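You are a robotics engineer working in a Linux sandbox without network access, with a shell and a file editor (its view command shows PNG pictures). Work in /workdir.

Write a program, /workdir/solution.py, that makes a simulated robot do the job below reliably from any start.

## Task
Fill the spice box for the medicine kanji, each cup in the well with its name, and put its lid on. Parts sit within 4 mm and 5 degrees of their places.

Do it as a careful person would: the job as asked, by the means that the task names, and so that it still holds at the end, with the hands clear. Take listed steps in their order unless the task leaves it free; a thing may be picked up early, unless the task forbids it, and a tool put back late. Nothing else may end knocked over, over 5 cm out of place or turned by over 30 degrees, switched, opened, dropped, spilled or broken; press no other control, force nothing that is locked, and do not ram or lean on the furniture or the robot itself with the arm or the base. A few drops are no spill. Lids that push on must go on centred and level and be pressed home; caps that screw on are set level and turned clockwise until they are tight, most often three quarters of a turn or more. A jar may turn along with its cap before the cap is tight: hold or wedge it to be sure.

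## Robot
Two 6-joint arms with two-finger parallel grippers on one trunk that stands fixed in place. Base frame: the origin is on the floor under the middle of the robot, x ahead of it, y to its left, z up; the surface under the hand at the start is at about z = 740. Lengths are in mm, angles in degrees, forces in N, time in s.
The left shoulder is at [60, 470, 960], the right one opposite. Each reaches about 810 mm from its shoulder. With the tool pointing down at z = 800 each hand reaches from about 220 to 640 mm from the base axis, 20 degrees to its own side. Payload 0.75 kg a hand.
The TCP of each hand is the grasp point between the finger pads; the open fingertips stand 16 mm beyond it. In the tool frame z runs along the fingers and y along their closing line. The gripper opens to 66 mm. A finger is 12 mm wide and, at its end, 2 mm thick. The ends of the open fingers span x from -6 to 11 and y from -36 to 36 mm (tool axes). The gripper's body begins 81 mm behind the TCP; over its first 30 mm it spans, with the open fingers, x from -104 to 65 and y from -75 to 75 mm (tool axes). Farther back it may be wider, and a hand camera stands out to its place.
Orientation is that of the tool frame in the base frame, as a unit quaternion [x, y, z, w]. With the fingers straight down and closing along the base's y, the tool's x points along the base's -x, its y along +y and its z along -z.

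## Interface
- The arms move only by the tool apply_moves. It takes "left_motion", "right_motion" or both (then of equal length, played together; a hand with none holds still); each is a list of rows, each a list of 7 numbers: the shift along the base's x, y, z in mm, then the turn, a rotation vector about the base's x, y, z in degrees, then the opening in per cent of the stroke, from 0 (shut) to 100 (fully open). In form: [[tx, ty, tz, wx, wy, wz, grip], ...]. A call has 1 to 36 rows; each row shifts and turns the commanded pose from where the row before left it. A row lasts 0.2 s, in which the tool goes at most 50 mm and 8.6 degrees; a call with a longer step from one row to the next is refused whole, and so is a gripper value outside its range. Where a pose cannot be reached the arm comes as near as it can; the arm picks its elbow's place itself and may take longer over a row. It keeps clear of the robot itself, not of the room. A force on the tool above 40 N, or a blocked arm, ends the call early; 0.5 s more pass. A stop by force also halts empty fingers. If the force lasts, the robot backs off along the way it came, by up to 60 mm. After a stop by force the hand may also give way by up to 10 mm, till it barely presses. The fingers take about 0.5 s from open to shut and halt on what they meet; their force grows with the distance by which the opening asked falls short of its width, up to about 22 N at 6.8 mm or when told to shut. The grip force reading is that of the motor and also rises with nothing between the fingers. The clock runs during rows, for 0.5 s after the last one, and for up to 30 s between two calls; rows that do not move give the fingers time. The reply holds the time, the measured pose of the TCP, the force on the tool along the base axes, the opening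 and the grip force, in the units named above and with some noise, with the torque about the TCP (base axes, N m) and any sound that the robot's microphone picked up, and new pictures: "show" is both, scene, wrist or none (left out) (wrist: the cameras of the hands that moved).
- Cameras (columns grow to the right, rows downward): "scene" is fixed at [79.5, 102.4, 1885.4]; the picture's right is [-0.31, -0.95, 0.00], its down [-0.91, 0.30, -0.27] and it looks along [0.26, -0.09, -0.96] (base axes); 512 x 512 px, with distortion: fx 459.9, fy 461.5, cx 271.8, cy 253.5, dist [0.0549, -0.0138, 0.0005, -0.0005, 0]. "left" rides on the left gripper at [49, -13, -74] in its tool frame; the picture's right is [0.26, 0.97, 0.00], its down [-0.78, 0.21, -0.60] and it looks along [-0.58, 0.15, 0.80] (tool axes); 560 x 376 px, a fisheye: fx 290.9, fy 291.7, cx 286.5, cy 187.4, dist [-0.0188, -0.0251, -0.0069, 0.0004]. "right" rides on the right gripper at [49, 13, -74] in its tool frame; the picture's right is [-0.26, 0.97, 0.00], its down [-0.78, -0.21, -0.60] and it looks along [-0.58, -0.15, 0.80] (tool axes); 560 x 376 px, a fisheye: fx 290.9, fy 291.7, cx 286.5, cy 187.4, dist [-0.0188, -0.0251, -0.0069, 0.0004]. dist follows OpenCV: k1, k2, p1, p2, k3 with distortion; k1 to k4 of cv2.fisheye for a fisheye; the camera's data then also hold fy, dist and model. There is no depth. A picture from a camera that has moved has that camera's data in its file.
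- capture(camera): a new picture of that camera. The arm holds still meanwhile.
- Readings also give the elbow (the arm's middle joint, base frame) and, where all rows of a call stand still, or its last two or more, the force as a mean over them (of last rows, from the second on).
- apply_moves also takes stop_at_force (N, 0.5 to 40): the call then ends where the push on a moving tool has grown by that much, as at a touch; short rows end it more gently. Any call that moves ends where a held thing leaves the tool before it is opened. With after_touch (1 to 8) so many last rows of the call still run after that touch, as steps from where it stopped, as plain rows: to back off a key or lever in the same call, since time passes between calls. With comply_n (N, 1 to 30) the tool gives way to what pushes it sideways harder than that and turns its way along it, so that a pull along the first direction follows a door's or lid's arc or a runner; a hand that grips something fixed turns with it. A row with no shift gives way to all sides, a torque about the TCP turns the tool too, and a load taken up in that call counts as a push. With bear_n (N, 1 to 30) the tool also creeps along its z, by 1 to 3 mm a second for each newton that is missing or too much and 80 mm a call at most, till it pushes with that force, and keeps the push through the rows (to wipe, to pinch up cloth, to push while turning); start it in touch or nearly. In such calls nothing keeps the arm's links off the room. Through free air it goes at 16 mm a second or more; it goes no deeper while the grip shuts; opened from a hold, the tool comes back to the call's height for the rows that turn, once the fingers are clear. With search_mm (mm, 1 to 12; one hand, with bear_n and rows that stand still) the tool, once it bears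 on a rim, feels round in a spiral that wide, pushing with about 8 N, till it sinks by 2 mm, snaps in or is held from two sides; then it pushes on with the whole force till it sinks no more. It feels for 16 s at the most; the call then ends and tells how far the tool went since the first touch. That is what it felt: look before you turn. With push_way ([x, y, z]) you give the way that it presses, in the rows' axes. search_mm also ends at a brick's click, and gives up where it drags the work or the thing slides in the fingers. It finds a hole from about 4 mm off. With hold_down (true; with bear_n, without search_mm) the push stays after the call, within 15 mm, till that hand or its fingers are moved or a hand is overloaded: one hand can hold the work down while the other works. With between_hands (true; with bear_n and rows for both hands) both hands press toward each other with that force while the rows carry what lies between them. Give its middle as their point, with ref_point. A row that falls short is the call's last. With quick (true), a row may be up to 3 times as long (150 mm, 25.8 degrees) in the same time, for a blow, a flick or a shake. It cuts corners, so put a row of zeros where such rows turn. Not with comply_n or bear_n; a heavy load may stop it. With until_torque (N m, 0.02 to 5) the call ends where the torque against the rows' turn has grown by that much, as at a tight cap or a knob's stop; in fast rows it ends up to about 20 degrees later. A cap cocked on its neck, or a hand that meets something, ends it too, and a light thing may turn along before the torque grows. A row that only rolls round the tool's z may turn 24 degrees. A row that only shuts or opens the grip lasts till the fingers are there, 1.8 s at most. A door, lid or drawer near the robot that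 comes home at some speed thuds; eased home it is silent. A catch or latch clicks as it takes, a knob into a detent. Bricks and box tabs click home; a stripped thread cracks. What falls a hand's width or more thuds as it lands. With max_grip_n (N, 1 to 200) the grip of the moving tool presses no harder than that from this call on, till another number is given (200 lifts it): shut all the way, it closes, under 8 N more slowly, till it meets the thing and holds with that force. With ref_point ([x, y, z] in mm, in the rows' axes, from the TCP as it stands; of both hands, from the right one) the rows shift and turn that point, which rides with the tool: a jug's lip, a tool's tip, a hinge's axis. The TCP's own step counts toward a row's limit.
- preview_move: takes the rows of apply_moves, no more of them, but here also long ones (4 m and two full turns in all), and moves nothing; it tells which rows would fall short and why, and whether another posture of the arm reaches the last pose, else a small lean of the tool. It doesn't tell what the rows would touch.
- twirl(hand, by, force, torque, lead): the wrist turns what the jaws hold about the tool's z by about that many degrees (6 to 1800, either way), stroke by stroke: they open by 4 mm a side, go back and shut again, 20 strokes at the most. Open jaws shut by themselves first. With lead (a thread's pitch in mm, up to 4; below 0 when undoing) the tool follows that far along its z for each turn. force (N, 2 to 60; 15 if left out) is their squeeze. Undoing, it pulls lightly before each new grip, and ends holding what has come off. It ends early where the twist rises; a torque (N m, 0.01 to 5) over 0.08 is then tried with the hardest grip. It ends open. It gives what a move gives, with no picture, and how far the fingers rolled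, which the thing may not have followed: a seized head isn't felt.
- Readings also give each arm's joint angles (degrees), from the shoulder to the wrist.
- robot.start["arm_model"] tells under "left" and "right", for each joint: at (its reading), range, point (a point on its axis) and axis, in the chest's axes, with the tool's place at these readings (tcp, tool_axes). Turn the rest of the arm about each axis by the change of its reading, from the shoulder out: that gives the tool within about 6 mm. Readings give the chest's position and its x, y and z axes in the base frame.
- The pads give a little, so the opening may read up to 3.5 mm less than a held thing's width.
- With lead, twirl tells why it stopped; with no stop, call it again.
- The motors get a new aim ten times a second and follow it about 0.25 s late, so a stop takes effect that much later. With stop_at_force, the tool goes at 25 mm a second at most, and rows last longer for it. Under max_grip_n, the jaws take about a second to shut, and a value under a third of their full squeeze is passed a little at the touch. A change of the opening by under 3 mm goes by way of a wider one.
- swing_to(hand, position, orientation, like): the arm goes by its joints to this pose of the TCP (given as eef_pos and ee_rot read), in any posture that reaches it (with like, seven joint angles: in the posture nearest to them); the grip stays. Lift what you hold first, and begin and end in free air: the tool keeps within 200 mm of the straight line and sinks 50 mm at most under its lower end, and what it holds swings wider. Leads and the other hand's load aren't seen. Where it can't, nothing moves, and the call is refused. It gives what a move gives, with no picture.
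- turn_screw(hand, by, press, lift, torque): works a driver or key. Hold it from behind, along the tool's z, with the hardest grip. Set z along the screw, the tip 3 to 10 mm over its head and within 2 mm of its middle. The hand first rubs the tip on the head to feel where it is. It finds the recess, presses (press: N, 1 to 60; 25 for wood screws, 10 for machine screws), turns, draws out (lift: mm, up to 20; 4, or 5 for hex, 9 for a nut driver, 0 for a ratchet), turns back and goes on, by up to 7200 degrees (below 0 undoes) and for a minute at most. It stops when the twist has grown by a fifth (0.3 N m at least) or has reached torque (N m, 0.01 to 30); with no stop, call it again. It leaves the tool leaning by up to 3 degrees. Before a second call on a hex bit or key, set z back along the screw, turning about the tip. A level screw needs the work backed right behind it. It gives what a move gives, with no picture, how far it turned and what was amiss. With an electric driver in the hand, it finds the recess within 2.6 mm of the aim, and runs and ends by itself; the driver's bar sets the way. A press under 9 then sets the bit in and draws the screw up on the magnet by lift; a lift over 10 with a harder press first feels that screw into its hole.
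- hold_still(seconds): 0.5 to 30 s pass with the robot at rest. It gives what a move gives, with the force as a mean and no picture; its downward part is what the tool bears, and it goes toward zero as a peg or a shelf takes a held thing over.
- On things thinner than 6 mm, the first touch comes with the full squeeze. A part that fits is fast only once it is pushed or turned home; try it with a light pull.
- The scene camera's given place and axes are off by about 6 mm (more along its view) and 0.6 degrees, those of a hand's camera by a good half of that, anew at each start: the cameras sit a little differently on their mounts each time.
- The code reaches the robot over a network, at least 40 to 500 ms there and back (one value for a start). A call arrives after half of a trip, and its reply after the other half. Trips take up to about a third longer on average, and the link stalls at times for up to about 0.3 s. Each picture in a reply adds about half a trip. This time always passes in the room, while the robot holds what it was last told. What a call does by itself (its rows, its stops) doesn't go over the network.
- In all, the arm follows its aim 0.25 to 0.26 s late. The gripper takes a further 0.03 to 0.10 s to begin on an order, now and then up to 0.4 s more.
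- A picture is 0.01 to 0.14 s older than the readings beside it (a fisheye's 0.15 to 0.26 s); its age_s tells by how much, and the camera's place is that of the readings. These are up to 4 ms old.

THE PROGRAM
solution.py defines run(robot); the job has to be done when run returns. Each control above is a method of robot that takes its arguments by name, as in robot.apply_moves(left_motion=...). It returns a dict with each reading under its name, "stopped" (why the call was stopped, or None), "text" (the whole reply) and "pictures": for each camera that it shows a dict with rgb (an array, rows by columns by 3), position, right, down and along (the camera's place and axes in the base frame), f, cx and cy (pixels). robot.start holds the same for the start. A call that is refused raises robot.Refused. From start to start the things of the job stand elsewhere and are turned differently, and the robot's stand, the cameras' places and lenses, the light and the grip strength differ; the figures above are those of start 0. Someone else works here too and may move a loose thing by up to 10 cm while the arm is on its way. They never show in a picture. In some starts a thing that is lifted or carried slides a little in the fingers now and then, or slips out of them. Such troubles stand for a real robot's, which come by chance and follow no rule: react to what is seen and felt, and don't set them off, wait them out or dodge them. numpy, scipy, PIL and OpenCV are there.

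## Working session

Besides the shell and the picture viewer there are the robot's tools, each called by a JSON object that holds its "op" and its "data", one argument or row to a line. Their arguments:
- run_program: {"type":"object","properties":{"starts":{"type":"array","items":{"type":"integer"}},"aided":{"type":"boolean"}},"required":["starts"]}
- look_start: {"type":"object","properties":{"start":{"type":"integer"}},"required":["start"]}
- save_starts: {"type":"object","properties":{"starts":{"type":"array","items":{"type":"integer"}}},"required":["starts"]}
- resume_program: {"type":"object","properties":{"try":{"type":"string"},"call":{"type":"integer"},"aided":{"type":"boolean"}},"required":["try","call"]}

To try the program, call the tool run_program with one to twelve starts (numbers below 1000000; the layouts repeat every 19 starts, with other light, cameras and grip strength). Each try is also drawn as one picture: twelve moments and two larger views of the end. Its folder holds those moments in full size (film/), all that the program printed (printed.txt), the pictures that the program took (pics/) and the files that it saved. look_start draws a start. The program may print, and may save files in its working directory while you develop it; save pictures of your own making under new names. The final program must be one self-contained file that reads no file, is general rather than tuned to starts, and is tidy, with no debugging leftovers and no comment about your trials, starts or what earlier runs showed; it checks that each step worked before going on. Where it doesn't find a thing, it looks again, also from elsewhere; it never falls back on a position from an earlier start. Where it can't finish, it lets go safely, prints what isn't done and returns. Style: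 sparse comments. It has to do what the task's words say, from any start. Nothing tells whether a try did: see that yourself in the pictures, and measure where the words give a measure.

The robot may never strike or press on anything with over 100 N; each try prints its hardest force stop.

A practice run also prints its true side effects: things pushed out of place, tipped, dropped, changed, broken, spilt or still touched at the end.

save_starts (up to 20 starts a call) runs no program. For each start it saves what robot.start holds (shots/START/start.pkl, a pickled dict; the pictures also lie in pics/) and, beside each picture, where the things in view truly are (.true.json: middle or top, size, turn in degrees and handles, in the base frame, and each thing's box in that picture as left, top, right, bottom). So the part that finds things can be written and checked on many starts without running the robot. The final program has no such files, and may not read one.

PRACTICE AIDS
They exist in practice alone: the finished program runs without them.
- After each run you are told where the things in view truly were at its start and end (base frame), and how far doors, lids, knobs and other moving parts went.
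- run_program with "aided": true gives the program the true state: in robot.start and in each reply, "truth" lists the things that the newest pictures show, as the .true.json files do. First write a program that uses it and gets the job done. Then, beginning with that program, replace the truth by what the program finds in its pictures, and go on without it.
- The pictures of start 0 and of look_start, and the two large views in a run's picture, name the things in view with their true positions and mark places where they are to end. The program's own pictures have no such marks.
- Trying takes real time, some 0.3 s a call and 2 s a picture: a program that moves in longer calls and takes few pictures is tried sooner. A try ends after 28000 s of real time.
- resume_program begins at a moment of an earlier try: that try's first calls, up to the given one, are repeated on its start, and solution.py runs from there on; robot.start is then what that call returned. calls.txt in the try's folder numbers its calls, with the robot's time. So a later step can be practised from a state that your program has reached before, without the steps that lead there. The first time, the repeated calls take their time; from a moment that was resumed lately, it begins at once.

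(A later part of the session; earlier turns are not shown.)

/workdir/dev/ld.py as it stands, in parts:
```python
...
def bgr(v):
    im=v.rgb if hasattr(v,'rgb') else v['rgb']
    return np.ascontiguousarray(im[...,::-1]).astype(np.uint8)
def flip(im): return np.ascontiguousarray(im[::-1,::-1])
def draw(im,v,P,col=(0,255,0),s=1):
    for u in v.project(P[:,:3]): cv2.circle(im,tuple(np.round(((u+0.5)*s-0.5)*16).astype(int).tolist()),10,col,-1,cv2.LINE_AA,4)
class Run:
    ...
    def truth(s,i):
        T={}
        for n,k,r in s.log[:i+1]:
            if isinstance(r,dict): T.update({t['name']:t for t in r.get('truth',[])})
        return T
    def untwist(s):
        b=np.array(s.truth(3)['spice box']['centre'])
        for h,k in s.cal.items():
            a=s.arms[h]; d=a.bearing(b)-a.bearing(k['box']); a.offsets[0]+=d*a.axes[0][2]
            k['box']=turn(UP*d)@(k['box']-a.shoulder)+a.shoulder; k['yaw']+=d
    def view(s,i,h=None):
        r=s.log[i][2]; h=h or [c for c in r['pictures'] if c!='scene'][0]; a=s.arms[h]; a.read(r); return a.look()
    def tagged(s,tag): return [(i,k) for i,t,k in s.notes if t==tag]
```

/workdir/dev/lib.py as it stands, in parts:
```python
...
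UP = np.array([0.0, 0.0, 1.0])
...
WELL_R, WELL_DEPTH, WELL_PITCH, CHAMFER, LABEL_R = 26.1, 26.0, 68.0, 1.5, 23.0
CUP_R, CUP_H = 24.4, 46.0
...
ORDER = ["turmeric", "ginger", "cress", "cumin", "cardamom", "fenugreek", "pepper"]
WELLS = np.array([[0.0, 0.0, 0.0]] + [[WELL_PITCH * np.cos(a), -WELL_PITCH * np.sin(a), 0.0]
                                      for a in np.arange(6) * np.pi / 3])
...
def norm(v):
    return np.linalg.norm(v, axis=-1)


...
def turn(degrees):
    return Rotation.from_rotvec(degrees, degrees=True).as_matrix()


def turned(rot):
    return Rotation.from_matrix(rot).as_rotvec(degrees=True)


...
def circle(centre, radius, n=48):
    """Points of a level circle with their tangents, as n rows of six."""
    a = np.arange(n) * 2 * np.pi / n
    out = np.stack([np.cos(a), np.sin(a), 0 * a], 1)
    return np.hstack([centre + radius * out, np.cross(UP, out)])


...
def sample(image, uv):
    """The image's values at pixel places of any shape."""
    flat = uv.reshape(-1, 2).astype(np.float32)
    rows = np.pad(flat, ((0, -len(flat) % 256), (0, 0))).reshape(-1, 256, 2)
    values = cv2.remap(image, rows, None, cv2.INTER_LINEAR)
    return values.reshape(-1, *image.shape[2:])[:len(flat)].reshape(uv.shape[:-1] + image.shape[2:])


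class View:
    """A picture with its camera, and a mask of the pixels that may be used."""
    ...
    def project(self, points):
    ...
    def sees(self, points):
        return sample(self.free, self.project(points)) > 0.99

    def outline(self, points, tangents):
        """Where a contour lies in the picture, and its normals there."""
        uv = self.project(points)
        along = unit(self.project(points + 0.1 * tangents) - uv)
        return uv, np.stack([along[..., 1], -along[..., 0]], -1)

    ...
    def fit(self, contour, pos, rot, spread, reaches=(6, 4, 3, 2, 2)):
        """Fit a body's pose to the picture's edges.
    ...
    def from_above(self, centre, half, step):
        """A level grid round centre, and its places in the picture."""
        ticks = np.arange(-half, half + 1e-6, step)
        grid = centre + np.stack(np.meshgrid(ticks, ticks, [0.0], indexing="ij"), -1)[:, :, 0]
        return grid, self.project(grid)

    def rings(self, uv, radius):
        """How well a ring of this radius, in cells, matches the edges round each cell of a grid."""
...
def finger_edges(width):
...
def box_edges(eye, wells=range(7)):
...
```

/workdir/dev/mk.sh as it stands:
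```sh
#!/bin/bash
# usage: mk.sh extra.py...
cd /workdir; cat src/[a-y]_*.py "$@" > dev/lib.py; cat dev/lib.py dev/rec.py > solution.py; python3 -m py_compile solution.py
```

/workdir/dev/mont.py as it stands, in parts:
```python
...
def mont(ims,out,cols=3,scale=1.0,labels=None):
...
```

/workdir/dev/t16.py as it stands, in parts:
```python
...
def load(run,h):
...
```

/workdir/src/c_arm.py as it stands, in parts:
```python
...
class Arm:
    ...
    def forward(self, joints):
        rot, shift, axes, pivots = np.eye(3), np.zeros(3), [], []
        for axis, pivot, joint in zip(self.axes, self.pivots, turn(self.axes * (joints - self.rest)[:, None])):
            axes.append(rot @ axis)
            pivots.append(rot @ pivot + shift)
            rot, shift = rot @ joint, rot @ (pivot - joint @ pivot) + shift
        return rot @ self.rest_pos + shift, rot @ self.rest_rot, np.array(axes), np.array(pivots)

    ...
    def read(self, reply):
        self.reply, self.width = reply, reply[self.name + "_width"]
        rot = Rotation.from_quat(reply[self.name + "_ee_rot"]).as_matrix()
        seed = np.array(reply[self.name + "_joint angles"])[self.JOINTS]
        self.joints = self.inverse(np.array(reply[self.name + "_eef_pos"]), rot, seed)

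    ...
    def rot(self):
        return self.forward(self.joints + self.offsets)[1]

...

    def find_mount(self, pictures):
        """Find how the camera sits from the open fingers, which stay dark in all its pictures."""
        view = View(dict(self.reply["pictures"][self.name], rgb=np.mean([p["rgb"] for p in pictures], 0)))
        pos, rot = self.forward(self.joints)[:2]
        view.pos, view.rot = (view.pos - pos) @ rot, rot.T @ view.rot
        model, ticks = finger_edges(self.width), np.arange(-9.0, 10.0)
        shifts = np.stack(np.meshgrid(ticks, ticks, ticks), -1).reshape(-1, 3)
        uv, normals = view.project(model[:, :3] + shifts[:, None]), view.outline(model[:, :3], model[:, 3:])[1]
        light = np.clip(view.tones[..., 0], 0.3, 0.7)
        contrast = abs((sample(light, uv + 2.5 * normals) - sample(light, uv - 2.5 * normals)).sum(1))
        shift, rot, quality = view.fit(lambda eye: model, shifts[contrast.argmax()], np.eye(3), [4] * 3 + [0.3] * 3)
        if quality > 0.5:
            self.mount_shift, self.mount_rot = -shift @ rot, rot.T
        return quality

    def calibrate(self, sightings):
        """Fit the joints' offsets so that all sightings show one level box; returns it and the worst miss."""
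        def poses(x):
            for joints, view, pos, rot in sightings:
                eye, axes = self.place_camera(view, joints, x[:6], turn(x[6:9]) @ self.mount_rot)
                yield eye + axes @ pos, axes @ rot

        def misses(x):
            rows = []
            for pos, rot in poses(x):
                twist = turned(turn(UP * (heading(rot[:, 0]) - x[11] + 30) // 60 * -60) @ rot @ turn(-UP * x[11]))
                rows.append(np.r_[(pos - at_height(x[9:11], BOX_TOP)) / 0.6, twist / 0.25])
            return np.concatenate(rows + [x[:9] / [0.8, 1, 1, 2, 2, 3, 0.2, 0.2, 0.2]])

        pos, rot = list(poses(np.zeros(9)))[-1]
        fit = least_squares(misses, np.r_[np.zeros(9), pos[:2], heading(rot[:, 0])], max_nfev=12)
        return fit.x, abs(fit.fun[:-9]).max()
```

View /workdir/v/a.png

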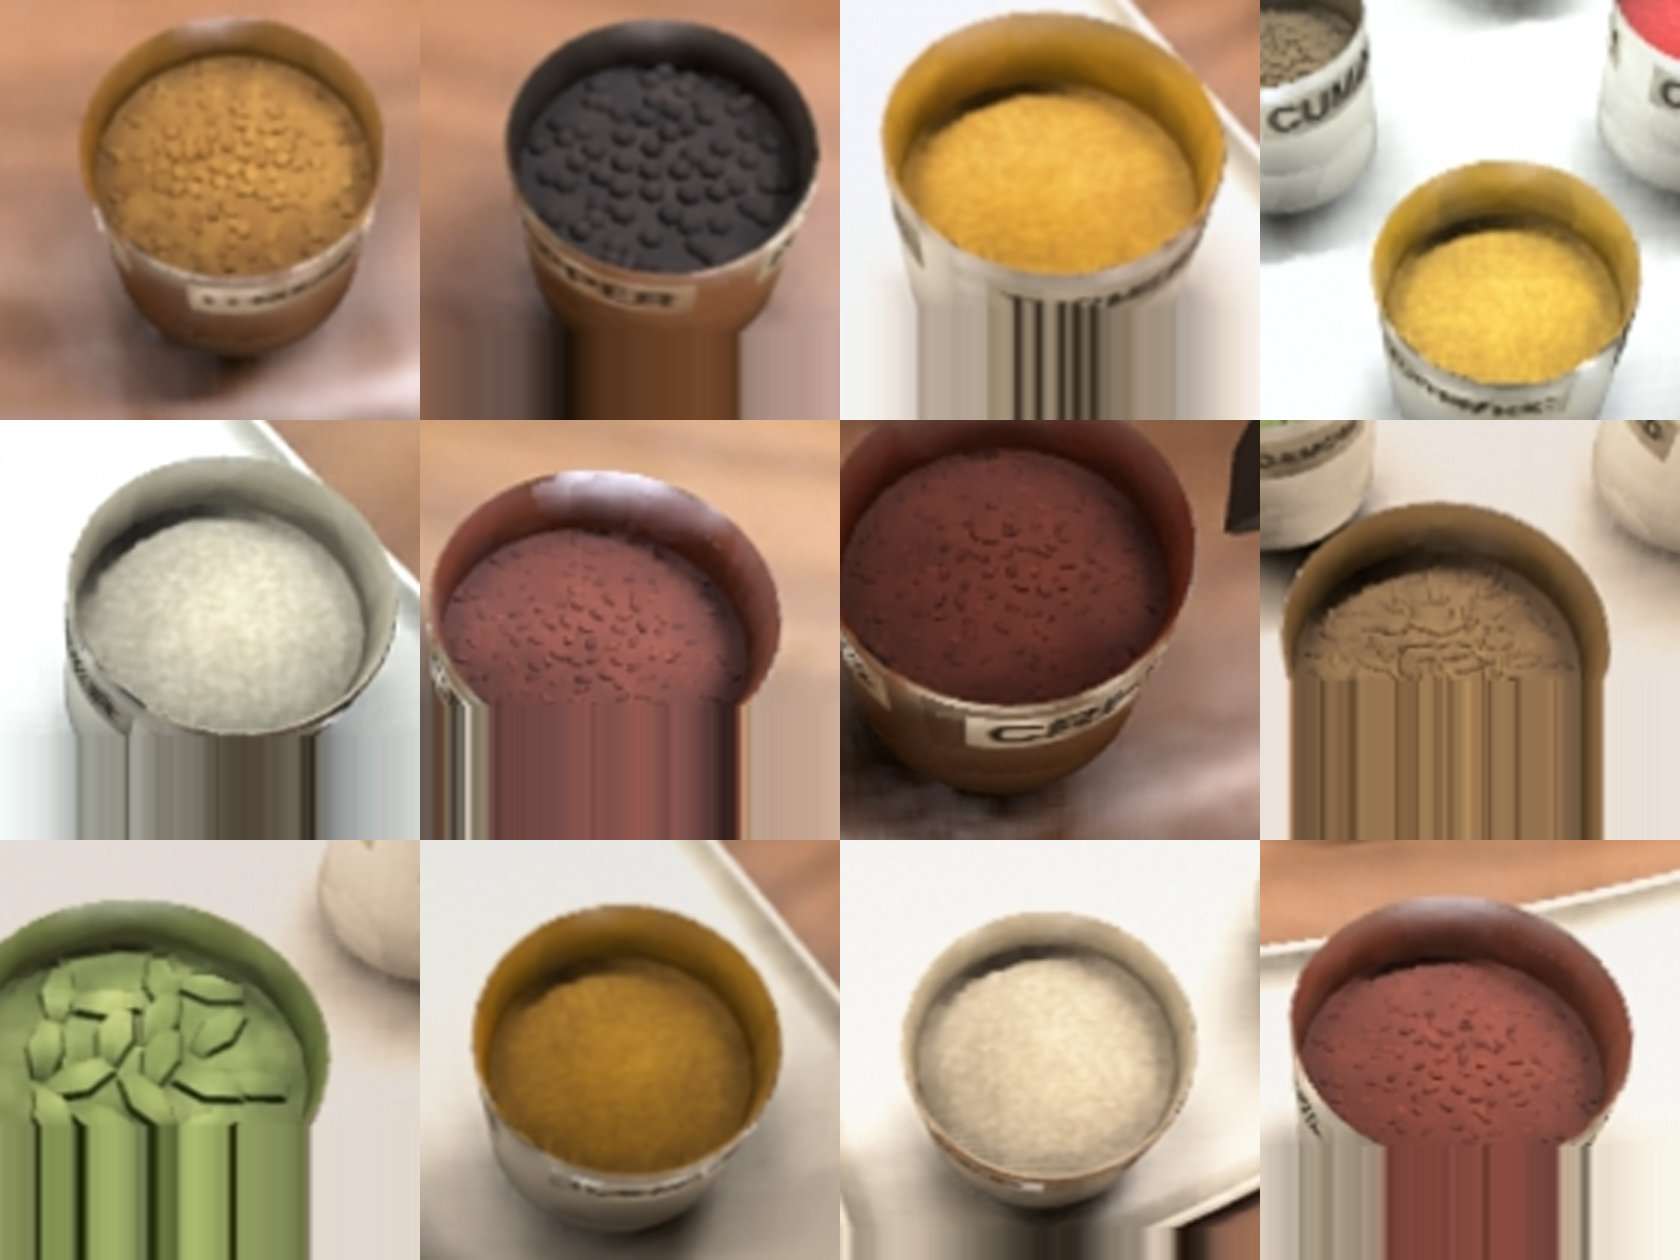

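```bash
cd /workdir; cat > dev/t19.py <<'E'
from ld import *
def cup_edges(eye): return circle(np.zeros(3),CUP_R,60)
ims=[]; C=[]
for st in(1,3,7,8,9,10):
    r=Run(f'runs/008_start{st}'); r.untwist(); row=[]
    for n,(i,k) in enumerate(r.tagged('survey')):
        v=r.view(i); T=r.truth(r.tagged('survey')[-1][0]) if st!=3 else r.truth(i)
        grid,uv=v.from_above(np.array([470,290,788.]),330,1.5); S=v.rings(uv,CUP_R/1.5)
        pk=(S==ndimage.maximum_filter(S,21))&(S>0.3); out=[]
        for a,b in zip(*np.nonzero(pk)):
            p=grid[a,b]; nm,t=min(((n_,t) for n_,t in T.items()),key=lambda x:norm(np.array(x[1]['centre'][:2])-p[:2]))
            if norm(p[:2]-T['spice box']['centre'][:2])<110: continue
            d=p[:2]-t['centre'][:2]
            if norm(d)<25 and 'cup' in nm:
                out.append('%s %.2f(%d,%d)'%(nm[:2],S[a,b],*d))
                disc=np.vstack([circle(p-7*UP,rr,16)[:,:3] for rr in(3,6,9,12)])
                if v.sees(disc).all(): C.append((st,n,nm[:-4],np.median(sample(v.rgb,v.project(disc)),0)))
            else: out.append('FALSE %.2f(%d,%d)'%(S[a,b],*p[:2]))
        print(st,n,' '.join(out))
pickle.dump(C,open('dev/col.pkl','wb'))
E
python3 dev/t19.py
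```

```text
1 0 gi 0.70(6,-3) mu 0.39(8,-3) cu 0.54(9,-4) tu 0.94(7,-5) ch 0.96(8,-4) FALSE 0.37(474,45) cr 0.91(9,-6) FALSE 0.35(498,284) pe 0.88(11,-10) FALSE 0.33(572,-4) FALSE 0.30(615,59) ca 0.47(6,-12) FALSE 0.37(651,14) FALSE 0.30(710,-40) FALSE 0.30(792,-4)
1 1 tu 0.81(5,-2) ch 0.57(7,-3) cr 0.93(7,-4) FALSE 0.36(498,69) pe 0.83(11,-6) ca 0.93(6,-8) pa 0.45(-21,7) FALSE 0.62(722,197) FALSE 0.30(776,270)
1 2 mu 0.35(3,-1) cu 0.86(6,-3) FALSE 0.38(381,239) ch 0.95(4,-3) FALSE 0.32(420,482) FALSE 0.34(440,483)
1 3 FALSE 0.36(291,312) cu 0.87(8,-4) ch 0.36(7,-4) FALSE 0.35(449,216) FALSE 0.41(464,375) FALSE 0.34(483,308) cr 0.87(6,-7) pe 0.88(6,-7) FALSE 0.32(554,117) FALSE 0.39(575,336) fe 0.58(3,-7) FALSE 0.33(588,63) ca 0.90(3,-9) FALSE 0.39(672,-11) FALSE 0.32(675,114) FALSE 0.42(737,185)
1 4 FALSE 0.30(278,168) FALSE 0.33(284,297) FALSE 0.33(317,59) gi 0.71(5,-5) mu 0.87(8,-4) cu 0.33(-19,-7) tu 0.93(5,-8) ch 0.95(8,-7) FALSE 0.34(446,56) FALSE 0.35(462,363) FALSE 0.32(473,101) cr 0.57(7,-9) pe 0.41(9,-10) FALSE 0.31(546,102) FALSE 0.39(585,54) FALSE 0.31(668,98) FALSE 0.30(714,93)
3 0 ch 0.96(0,-1) ca 0.59(2,-4) cu 0.78(2,0) fe 0.92(0,-1) FALSE 0.33(492,309) FALSE 0.34(557,353) FALSE 0.31(582,78) cr 0.83(0,-5) FALSE 0.31(614,117) FALSE 0.31(624,147) FALSE 0.30(653,107) FALSE 0.46(731,77) FALSE 0.32(758,6)
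3 1 fe 0.93(-2,2) FALSE 0.35(485,144) FALSE 0.31(503,335) cr 0.77(-1,1) pe 0.47(-1,1) FALSE 0.42(663,275) pa 0.55(16,-2)
3 2 tu 0.38(-1,2) FALSE 0.37(365,272) ch 0.95(-4,0) ca 0.60(-1,1) cu 0.38(-1,1) FALSE 0.31(783,528)
3 3 FALSE 0.39(281,351) tu 0.84(-1,1) FALSE 0.33(351,389) ch 0.42(-2,-2) FALSE 0.32(399,384) ca 0.60(-1,-3) cu 0.78(-1,-1) fe 0.81(-3,-2) FALSE 0.34(476,333) FALSE 0.42(540,387) FALSE 0.33(558,266) cr 0.83(-4,-3) FALSE 0.41(599,147) pe 0.85(-4,-3) FALSE 0.44(681,84) FALSE 0.32(689,188) FALSE 0.59(731,254)
3 4 gi 0.77(0,-5) tu 0.95(1,-5) mu 0.87(0,-5) FALSE 0.30(335,329) FALSE 0.31(369,407) ch 0.97(0,-7) ca 0.93(0,-7) FALSE 0.34(455,123) FALSE 0.34(600,135) FALSE 0.38(702,95)
7 0 FALSE 0.30(249,-10) FALSE 0.37(251,41) gi 0.67(5,-2) mu 0.89(4,-3) cu 0.69(4,-5) ca 0.90(3,-5) ch 0.96(3,-4) fe 0.89(3,-3) pe 0.84(4,-4) tu 0.89(1,-8) FALSE 0.41(536,38) FALSE 0.38(657,33) FALSE 0.39(725,-13) FALSE 0.32(746,117) FALSE 0.33(747,72) FALSE 0.38(777,155)
7 1 ca 0.91(5,-2) ch 0.96(4,-2) FALSE 0.38(482,81) fe 0.63(4,-3) FALSE 0.35(500,210) pe 0.64(5,-3) tu 0.92(4,-2) FALSE 0.35(773,153)
7 2 FALSE 0.36(323,261) cr 0.80(5,1) FALSE 0.39(344,261) cu 0.60(4,1) FALSE 0.40(413,252) ca 0.84(3,1) FALSE 0.35(453,452) FALSE 0.34(477,447)
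7 3 FALSE 0.37(212,266) FALSE 0.33(278,425) FALSE 0.30(326,306) cr 0.81(2,-3) FALSE 0.33(345,296) ca 0.68(3,-2) FALSE 0.30(452,255) pe 0.90(4,-1) FALSE 0.34(510,255) tu 0.86(0,-2) FALSE 0.35(611,98) FALSE 0.45(650,41) FALSE 0.34(731,99)
7 4 FALSE 0.30(269,129) FALSE 0.30(269,405) FALSE 0.31(311,228) FALSE 0.32(327,140) cr 0.81(0,-7) gi 0.74(2,-1) mu 0.88(2,-3) cu 0.80(1,-3) FALSE 0.40(399,147) ca 0.89(0,-3) ch 0.94(1,-2) FALSE 0.40(446,65) fe 0.75(0,-1) pe 0.84(1,-3) FALSE 0.31(597,83) FALSE 0.40(642,36) FALSE 0.36(720,86)
8 0 FALSE 0.73(272,45) mu 0.36(-19,4) ca 0.53(-10,3) FALSE 0.38(362,59) FALSE 0.53(372,36) ch 0.97(-17,-2) pe 0.81(-4,-6) fe 0.92(-16,-8) FALSE 0.32(480,218) cr 0.75(-19,-15) FALSE 0.33(590,14) FALSE 0.31(648,143) pa 0.66(4,-23)
8 1 FALSE 0.92(458,114) FALSE 0.36(755,405) FALSE 0.34(759,207)
8 2 FALSE 0.30(380,312) FALSE 0.86(402,273)
8 3 FALSE 0.31(260,56) FALSE 0.34(263,26) FALSE 0.74(267,197) FALSE 0.44(269,144) FALSE 0.44(282,101) pe 0.87(-18,-16) FALSE 0.31(462,228) FALSE 0.56(588,119) cr 0.31(24,4) FALSE 0.34(677,44) FALSE 0.62(720,102) FALSE 0.45(749,392)
8 4 cu 0.76(-23,-9) FALSE 0.84(288,113) FALSE 0.37(303,165) FALSE 0.42(338,56) FALSE 0.39(338,137) FALSE 0.92(341,198) FALSE 0.31(365,270) FALSE 0.85(369,21) FALSE 0.96(372,110) FALSE 0.32(386,276) ch 0.44(22,1) FALSE 0.33(443,23) FALSE 0.33(444,218) FALSE 0.76(459,108) FALSE 0.32(528,57) FALSE 0.39(566,9) FALSE 0.75(569,128) FALSE 0.36(638,47) FALSE 0.31(638,92) FALSE 0.58(693,128) FALSE 0.31(791,92)
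9 0 FALSE 0.32(300,99) ch 0.96(1,1) tu 0.95(0,0) cu 0.45(1,-16) pe 0.89(1,1) cr 0.91(0,0) FALSE 0.38(494,291) ca 0.91(0,-2) FALSE 0.30(567,182) fe 0.48(-3,0) FALSE 0.36(603,-31) FALSE 0.31(611,77) FALSE 0.35(662,35) FALSE 0.41(734,-7) FALSE 0.32(800,23)
9 1 ch 0.39(-2,3) tu 0.64(0,4) pe 0.84(-1,2) FALSE 0.35(465,75) cr 0.94(-1,1) FALSE 0.31(498,122) FALSE 0.32(501,315) ca 0.92(0,2) FALSE 0.36(668,230) pa 0.41(16,-4)
9 2 gi 0.36(-2,4) FALSE 0.41(374,245) ch 0.95(-3,1) cu 0.54(-3,1) FALSE 0.38(417,491) pe 0.31(-3,1)
9 3 FALSE 0.31(279,315) gi 0.53(-1,0) FALSE 0.36(381,434) cu 0.35(-2,-1) FALSE 0.36(446,225) pe 0.91(0,-2) FALSE 0.33(464,381) FALSE 0.39(479,314) cr 0.86(-1,-3) ca 0.91(-3,-1) FALSE 0.32(548,210) FALSE 0.36(566,131) fe 0.64(-4,-3) FALSE 0.44(600,78) FALSE 0.47(683,5) FALSE 0.35(687,132) FALSE 0.55(734,201)
9 4 FALSE 0.32(278,108) gi 0.82(-1,-2) mu 0.89(-1,-3) FALSE 0.32(360,207) FALSE 0.33(366,141) FALSE 0.40(375,417) ch 0.95(0,-3) tu 0.94(-2,-3) cu 0.67(-2,-4) FALSE 0.34(456,365) FALSE 0.33(468,107) cr 0.67(-1,-3) ca 0.46(-3,-4) FALSE 0.32(582,-31) FALSE 0.37(597,74) FALSE 0.40(693,23) FALSE 0.31(725,114)
10 0 FALSE 0.34(326,131) mu 0.53(1,0) gi 0.64(3,-2) ch 0.97(2,0) FALSE 0.33(443,81) FALSE 0.39(449,447) ca 0.62(2,-9) fe 0.94(0,-2) FALSE 0.30(494,80) cr 0.84(2,-2) FALSE 0.39(521,125) cu 0.32(-1,-6) FALSE 0.32(726,98)
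10 1 FALSE 0.30(422,102) ch 0.85(0,0) ca 0.89(1,-2) fe 0.90(-1,-2) cr 0.90(1,-1) FALSE 0.32(524,101) cu 0.66(-2,-1) tu 0.44(-1,-1) FALSE 0.41(717,272) pa 0.67(23,-8)
10 2 FALSE 0.30(234,531) FALSE 0.36(279,530) pe 0.88(0,-1) FALSE 0.40(324,360) FALSE 0.43(329,276) mu 0.92(-1,-5) gi 0.77(0,-3) FALSE 0.42(405,269) ch 0.94(-1,-5) FALSE 0.31(450,186) ca 0.93(0,-3) fe 0.37(-8,8)
10 3 FALSE 0.35(273,510) pe 0.87(1,-3) FALSE 0.37(318,345) FALSE 0.32(318,509) gi 0.82(0,-3) ch 0.55(2,-3) FALSE 0.36(459,326) cr 0.93(1,-4) FALSE 0.38(570,339) FALSE 0.32(609,174) cu 0.69(-8,-4) tu 0.78(-2,-4) FALSE 0.40(650,128) FALSE 0.31(684,170) FALSE 0.40(731,173)
10 4 FALSE 0.31(263,216) FALSE 0.35(263,248) FALSE 0.30(266,315) FALSE 0.36(305,140) FALSE 0.37(308,333) pe 0.89(1,-4) FALSE 0.44(318,239) mu 0.82(1,-2) FALSE 0.43(365,314) FALSE 0.35(389,237) FALSE 0.47(425,458) ch 0.77(0,-5) FALSE 0.62(435,167) ca 0.89(0,-8) fe 0.93(-1,-4) FALSE 0.31(621,12) FALSE 0.35(642,120) FALSE 0.31(678,89) FALSE 0.39(752,84)
```

```bash
cd /workdir; head -12 runs/008_start8/out.txt; cat > dev/t20.py <<'E'
from ld import *
ims=[]
for st in (8,7):
  r=Run(f'runs/008_start{st}'); 
  for i,k in r.tagged('cal')[4:]:
    v=r.view(i); c=r.cal['left']; p,R,q=v.fit(box_edges,c['box'],turn(UP*c['yaw']),[5]*3+[3]*3); print(p-c['box'],turned(R@turn(-UP*c['yaw'])),q,r.arms['left'].joints)
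    im=bgr(v); draw(im,v,box_edges((v.pos-p)@R)[:,:3]@R.T+p); 
    a=r.arms['left']; draw(im,v,finger_edges(a.width)[:,:3]@a.rot.T+a.pos,(0,0,255)); ims.append(flip(im))
mont(ims[:6],'v/a.png',3)
E
python3 dev/t20.py
```

```text
right score 0.71 q 0.83 [ 426.3 -167.9  781.6]
right score 0.70 q 0.87 [ 426.5 -169.1  781.7]
right score 0.63 q 0.85 [ 430.  -175.   784.4]
right score 0.70 q 0.87 [ 429.1 -171.6  782.9]
mount 1.0 [-2.31 -2.57 -0.18]
[   0.      0.61   -0.41   -1.65    0.9     1.35    0.09   -0.28    0.    433.41 -179.16   31.03] 2.2880629504150347
left score 0.50 q 0.94 [ 421.6 -189.4  798.5]
left score 0.28 q 0.29 [ 434.1 -186.2  773.5]
left score 0.44 q 0.82 [ 425.  -183.7  795.4]
left score 0.61 q 0.85 [ 416.5 -186.   787.3]
mount 1.0 [-1.89 -1.41  2.5 ]
[  -0.     -0.1     0.17   -0.21    2.93   -5.33   -1.31   -0.86    0.02  415.02 -177.4    27.35] 21.444564741621928
[ 0.36 -0.12  0.13] [ 2.29 -0.27 -0.06] 0.2834345343654141 [58.55 46.41 45.15  0.59 70.77 -1.58]
[-1.75 -0.17 -0.68] [ 1.55  0.85 -1.93] 0.23309197483292546 [ 49.    58.16  37.7   24.67  61.81 -49.36]
[2.17 1.18 5.33] [-0.96 -0.05  0.59] 0.824870395377411 [59.55 55.11 41.92 -0.28 56.39 -1.96]
[ 0.57  3.07 -0.54] [1.51 1.17 0.61] 0.8412432502297794 [ 69.39  56.86  36.4  -19.    66.34  42.94]
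[-0.18 -0.01 -1.14] [-0.16 -0.04  0.05] 0.9459586253815874 [54.79 47.84 42.65  0.48 71.45 -1.79]
[-0.64 -2.49 -0.16] [-0.05 -0.97  0.24] 0.8610248141818576 [ 43.25  57.64  38.46  24.82  61.74 -49.57]
[0.27 0.41 0.52] [-0.13  0.27 -0.16] 0.7893709309895833 [55.97 55.83 39.45 -0.32 60.   -1.46]
[0.51 1.87 0.24] [-0.51 -0.24 -0.18] 0.8397393387355162 [ 65.38  54.39  42.24 -21.22  62.16  45.28]
```

View /workdir/v/a.png

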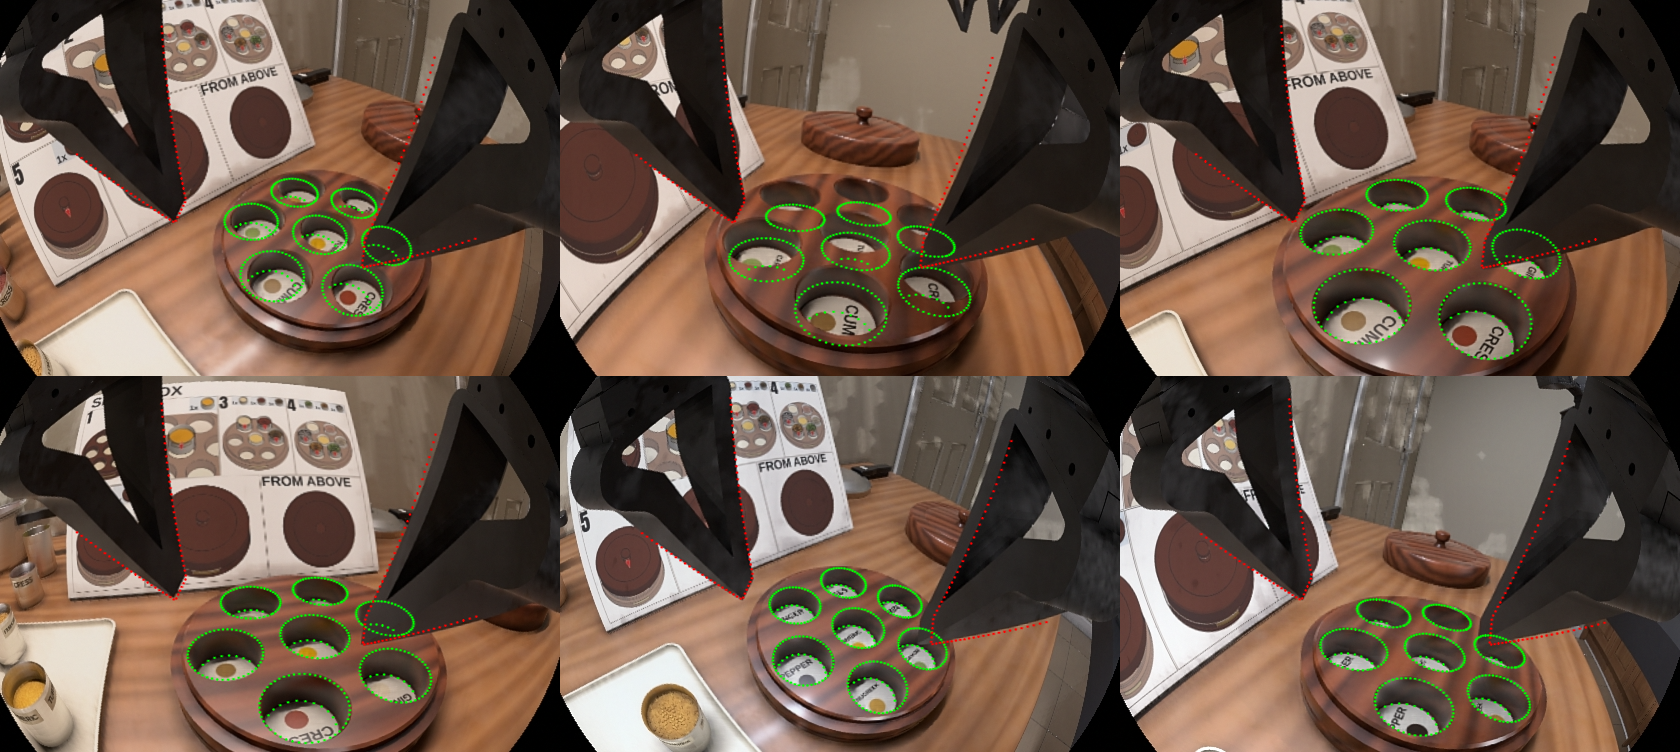

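```bash
cd /workdir; python3 - <<'E'
s=open('src/c_arm.py').read()
a=s.index("    def find_mount"); b=s.index("    def calibrate")
s=s[:a]+'''    def find_mount(self, pictures):
        """Find how the camera sits from the open fingers, which stay dark in all its pictures."""
        light = np.sort([picture["rgb"].max(2) for picture in pictures], 0)[-2:].mean(0)
        view = View(dict(self.reply["pictures"][self.name], rgb=np.dstack([np.clip(light, 60, 170)] * 3)))
        pos, rot = self.forward(self.joints)[:2]
        view.pos, view.rot = (view.pos - pos) @ rot, rot.T @ view.rot
        model, ticks = finger_edges(self.width), np.arange(-10.0, 11.0)
        shifts = np.stack(np.meshgrid(ticks, ticks, ticks), -1).reshape(-1, 3)
        uv, normals = view.project(model[:, :3] + shifts[:, None]), view.outline(model[:, :3], model[:, 3:])[1]
        sides = [sample(view.tones[..., 0], uv + way * normals).sum(1) for way in (2.5, -2.5)]
        best = shifts[abs(sides[0] - sides[1]).argmax()]
        shift, rot, quality = view.fit(lambda eye: model, best, np.eye(3), [4] * 3 + [0.3] * 3)
        if quality > 0.7:
            self.mount_shift, self.mount_rot = -shift @ rot, rot.T
        return quality

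'''+s[b:]
open('src/c_arm.py','w').write(s)
E
dev/mk.sh dev/x3.py; cat > dev/t21.py <<'E'
from ld import *
for st in (1,3,7,8,9,10):
    r=Run(f'runs/008_start{st}')
    for h in('left','right'):
        a=r.arms[h]; P=[x[2] for x in r.log[1:] if h in x[2]['pictures']]; print(st,h,a.mount_shift,end=' | ')
        for S in (P[:4],P[4:9],P[:2]):
            a.read(S[-1]); q=a.find_mount([p['pictures'][h] for p in S]); print('%.2f'%q,a.mount_shift,turned(a.mount_rot),end=' | ')
        print()
E
python3 dev/t21.py
```

```text
1 left [-2.75 -0.61  3.15] | 1.00 [-2.71 -0.61  3.12] [ 0.11 -0.08 -0.12] | 1.00 [-2.65 -0.56  3.6 ] [ 0.09 -0.   -0.02] | 0.93 [-1.7  -1.23  2.49] [ 0.08 -0.01 -0.02] | 
1 right [ 1.72 -1.87  4.04] | 1.00 [ 1.65 -1.88  4.41] [-0.22  0.12  0.19] | 0.98 [ 1.27 -1.31  4.78] [-0.23  0.04  0.25] | 1.00 [ 1.6  -1.04  4.64] [-0.18  0.03  0.21] | 
3 left [-4.14  4.   -0.35] | 0.99 [-4.04  4.   -0.63] [-0.08  0.1   0.02] | 1.00 [-3.58  4.11 -0.16] [0.01 0.15 0.03] | 0.92 [-3.31  4.17 -1.05] [ 0.03  0.11 -0.06] | 
3 right [-2.08 -0.4  -0.44] | 1.00 [-2.14 -0.44 -0.09] [-0.07  0.09 -0.05] | 0.99 [-3.12 -0.32 -0.7 ] [-0.08  0.08 -0.12] | 0.99 [-2.69 -0.42 -0.65] [0.02 0.14 0.03] | 
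7 left [-1.8   2.14  2.94] | 0.96 [ 0.61 -1.03 -4.57] [ 0.42  0.05 -0.47] | 1.00 [ 0.35 -0.67 -4.19] [ 0.35  0.02 -0.3 ] | 0.90 [ 1.05 -0.58 -4.45] [ 0.37  0.09 -0.34] | 
7 right [ 0.55  1.95 -4.8 ] | 0.99 [ 0.4   1.86 -3.88] [-0.13 -0.14 -0.13] | 1.00 [ 0.13  1.13 -4.62] [-0.18 -0.22 -0.14] | 1.00 [ 0.4   1.39 -4.96] [-0.18 -0.15 -0.13] | 
8 left [-1.89 -1.41  2.5 ] | 1.00 [-1.84 -1.46  2.33] [ 0.27 -0.23 -0.37] | 1.00 [-2.27 -1.15  2.6 ] [ 0.25 -0.25 -0.28] | 0.90 [-2.15 -0.61  2.34] [ 0.23 -0.15 -0.31] | 
8 right [-2.31 -2.57 -0.18] | 1.00 [-2.38 -2.62  0.38] [-0.33  0.02  0.22] | 0.99 [-2.14 -3.4  -0.1 ] [-0.34 -0.07  0.12] | 1.00 [-1.95 -3.19  0.02] [-0.34  0.02  0.12] | 
9 left [-1.69  1.37 -4.68] | 1.00 [-1.63  1.35 -4.81] [-0.02 -0.05 -0.1 ] | 1.00 [-1.76  1.51 -4.33] [ 0.06 -0.06  0.03] | 0.93 [-0.59  1.32 -5.14] [ 0.03 -0.03 -0.12] | 
9 right [ 5.55  2.74 -5.38] | 0.99 [ 5.47  2.69 -4.95] [-0.36 -0.04  0.29] | 0.99 [ 4.97  2.89 -5.72] [-0.35 -0.1   0.25] | 1.00 [ 5.17  2.85 -5.17] [-0.39 -0.07  0.36] | 
10 left [ 1.28 -4.72  0.54] | 0.95 [ 1.35 -4.73  0.4 ] [ 0.01  0.1  -0.15] | 0.99 [ 1.46 -5.14  1.61] [0.02 0.1  0.02] | 0.93 [ 1.86 -5.4   0.12] [ 0.04  0.09 -0.12] | 
10 right [ 4.57 -1.78 -5.42] | 0.97 [ 4.39 -1.85 -4.48] [-0.18  0.07  0.14] | 0.99 [ 4.07 -1.09 -5.51] [-0.19  0.05 -0.  ] | 1.00 [ 4.1  -0.88 -4.99] [-0.16  0.12  0.1 ] | 
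```

```bash
cd /workdir; cat > dev/t22.py <<'E'
from ld import *
C=pickle.load(open('dev/col.pkl','rb'))
for nm in ORDER+['chilli','mustard','paste']:
    L=[(st,n,c) for st,n,m,c in C if m==nm and st!=8]
    print(nm); 
    for st in(1,3,7,9,10):
        print('   ',st,' '.join('%3d,%3d,%3d |'%tuple(c) for s,n,c in L if s==st))
E
python3 dev/t22.py
```

```text
turmeric
    1 254,217,103 | 236,217,128 | 254,245,154 |
    3 253,207, 86 | 236,196, 86 |
    7 230,187, 83 | 237,189, 79 | 230,186, 82 |
    9 232,183, 82 | 254,221,113 | 236,205,106 |
    10 211,151, 59 |
ginger
    1 254,253,224 | 254,254,254 |
    3 251,253,238 |
    7 232,226,206 | 235,239,231 |
    9 244,241,225 |
    10 246,231,202 | 254,239,211 | 242,227,200 |
cress
    1 200,115,100 | 188,109, 93 | 189,111, 96 | 216,128,111 |
    3 150, 90, 83 | 150, 90, 82 | 168,101, 93 |
    7 166, 98, 90 | 164, 96, 89 | 164, 95, 88 |
    9 176,101, 85 | 184,105, 88 | 168, 96, 83 | 169, 98, 83 |
    10 159, 84, 71 | 177, 93, 78 | 153, 82, 69 |
cumin
    1 173,137, 98 | 194,157,115 | 180,146,107 |
    3 150,131, 99 | 167,147,116 |
    7 125,104, 79 | 153,130,102 | 154,130,100 |
    9 163,129, 92 | 152,122, 86 | 158,127, 90 |
    10 162,124, 87 | 131, 98, 69 |
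cardamom
    1 172,192,121 | 174,192,124 |
    3 146,181,117 | 151,188,121 | 140,173,113 |
    7 153,183,120 | 155,184,121 | 152,182,122 | 153,182,121 | 153,182,120 |
    9 157,177,109 | 160,181,108 | 154,172,105 |
    10 144,155, 92 | 129,140, 81 | 138,150, 89 | 161,174,104 |
fenugreek
    1 227,189,121 |
    3 228,184,107 | 214,170, 96 | 249,202,121 |
    7 220,177,108 | 231,187,114 | 215,171,104 |
    9 216,166, 93 |
    10 225,162, 88 | 253,189,102 | 238,202,160 | 247,177, 96 |
pepper
    1  88, 80, 81 |  84, 75, 76 |  87, 79, 78 |
    3  83, 84, 89 |
    7  82, 79, 84 |  84, 81, 85 |  72, 70, 74 |  72, 69, 73 |
    9  87, 79, 76 |  75, 67, 64 |  84, 76, 73 |
    10  68, 59, 57 |  73, 63, 61 |  88, 77, 75 |
chilli
    1 254,104, 96 | 246,130,123 | 254,136,128 |
    3 210, 80, 77 | 254,112,108 | 232, 99, 96 |
    7 228, 96, 95 | 245,105,103 | 227, 98, 96 |
    9 224, 86, 76 | 231,101, 91 | 236,105, 95 |
    10 234, 86, 77 | 250, 85, 75 | 249, 93, 83 | 254,101, 91 |
mustard
    1 150,120,115 |
    3 107, 94, 97 |
    7  87, 72, 74 | 111, 93, 96 |
    9 126,101, 95 |
    10 118, 89, 83 | 125, 96, 90 |
paste
    1 171,114, 71 |
    3 164,157, 76 |
    7 
    9 170,149, 66 |
    10 152,121, 34 |
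```

```bash
cd /workdir; cat > dev/t23.py <<'E'
from ld import *
ims=[]
for st in (1,3,7,8,9,10):
    r=Run(f'runs/008_start{st}'); r.untwist(); yaw=r.truth(3)['spice box']['yaw']+120; A=0;N=1e-6
    for i,k in r.tagged('cal')[:4]:
        v=r.view(i); c=r.cal['right']; y=c['yaw']+round((yaw-c['yaw'])/60)*60
        p,R,q=v.fit(box_edges,c['box'],turn(UP*y),[5]*3+[3]*3)
        t=np.arange(-100,100,0.4); G=np.stack(np.meshgrid(-t,-t,[-WELL_DEPTH],indexing='ij'),-1)[:,:,0]; eye=(v.pos-p)@R
        X=G+(eye-G)*WELL_DEPTH/(eye[2]+WELL_DEPTH)
        ok=((norm(X[:,:,None]-WELLS)<25)&(norm((G[:,:,None]-WELLS)[...,:2])<25)).any(2)&v.sees(G@R.T+p)
        A=A+sample(v.rgb,v.project(G@R.T+p))*ok[...,None]; N=N+ok[...,None]
    ims.append((A/N)[...,::-1].astype(np.uint8))
mont(ims,'v/a.png',3)
E
python3 dev/t23.py
```

```text
(no output)
```

View /workdir/v/a.png

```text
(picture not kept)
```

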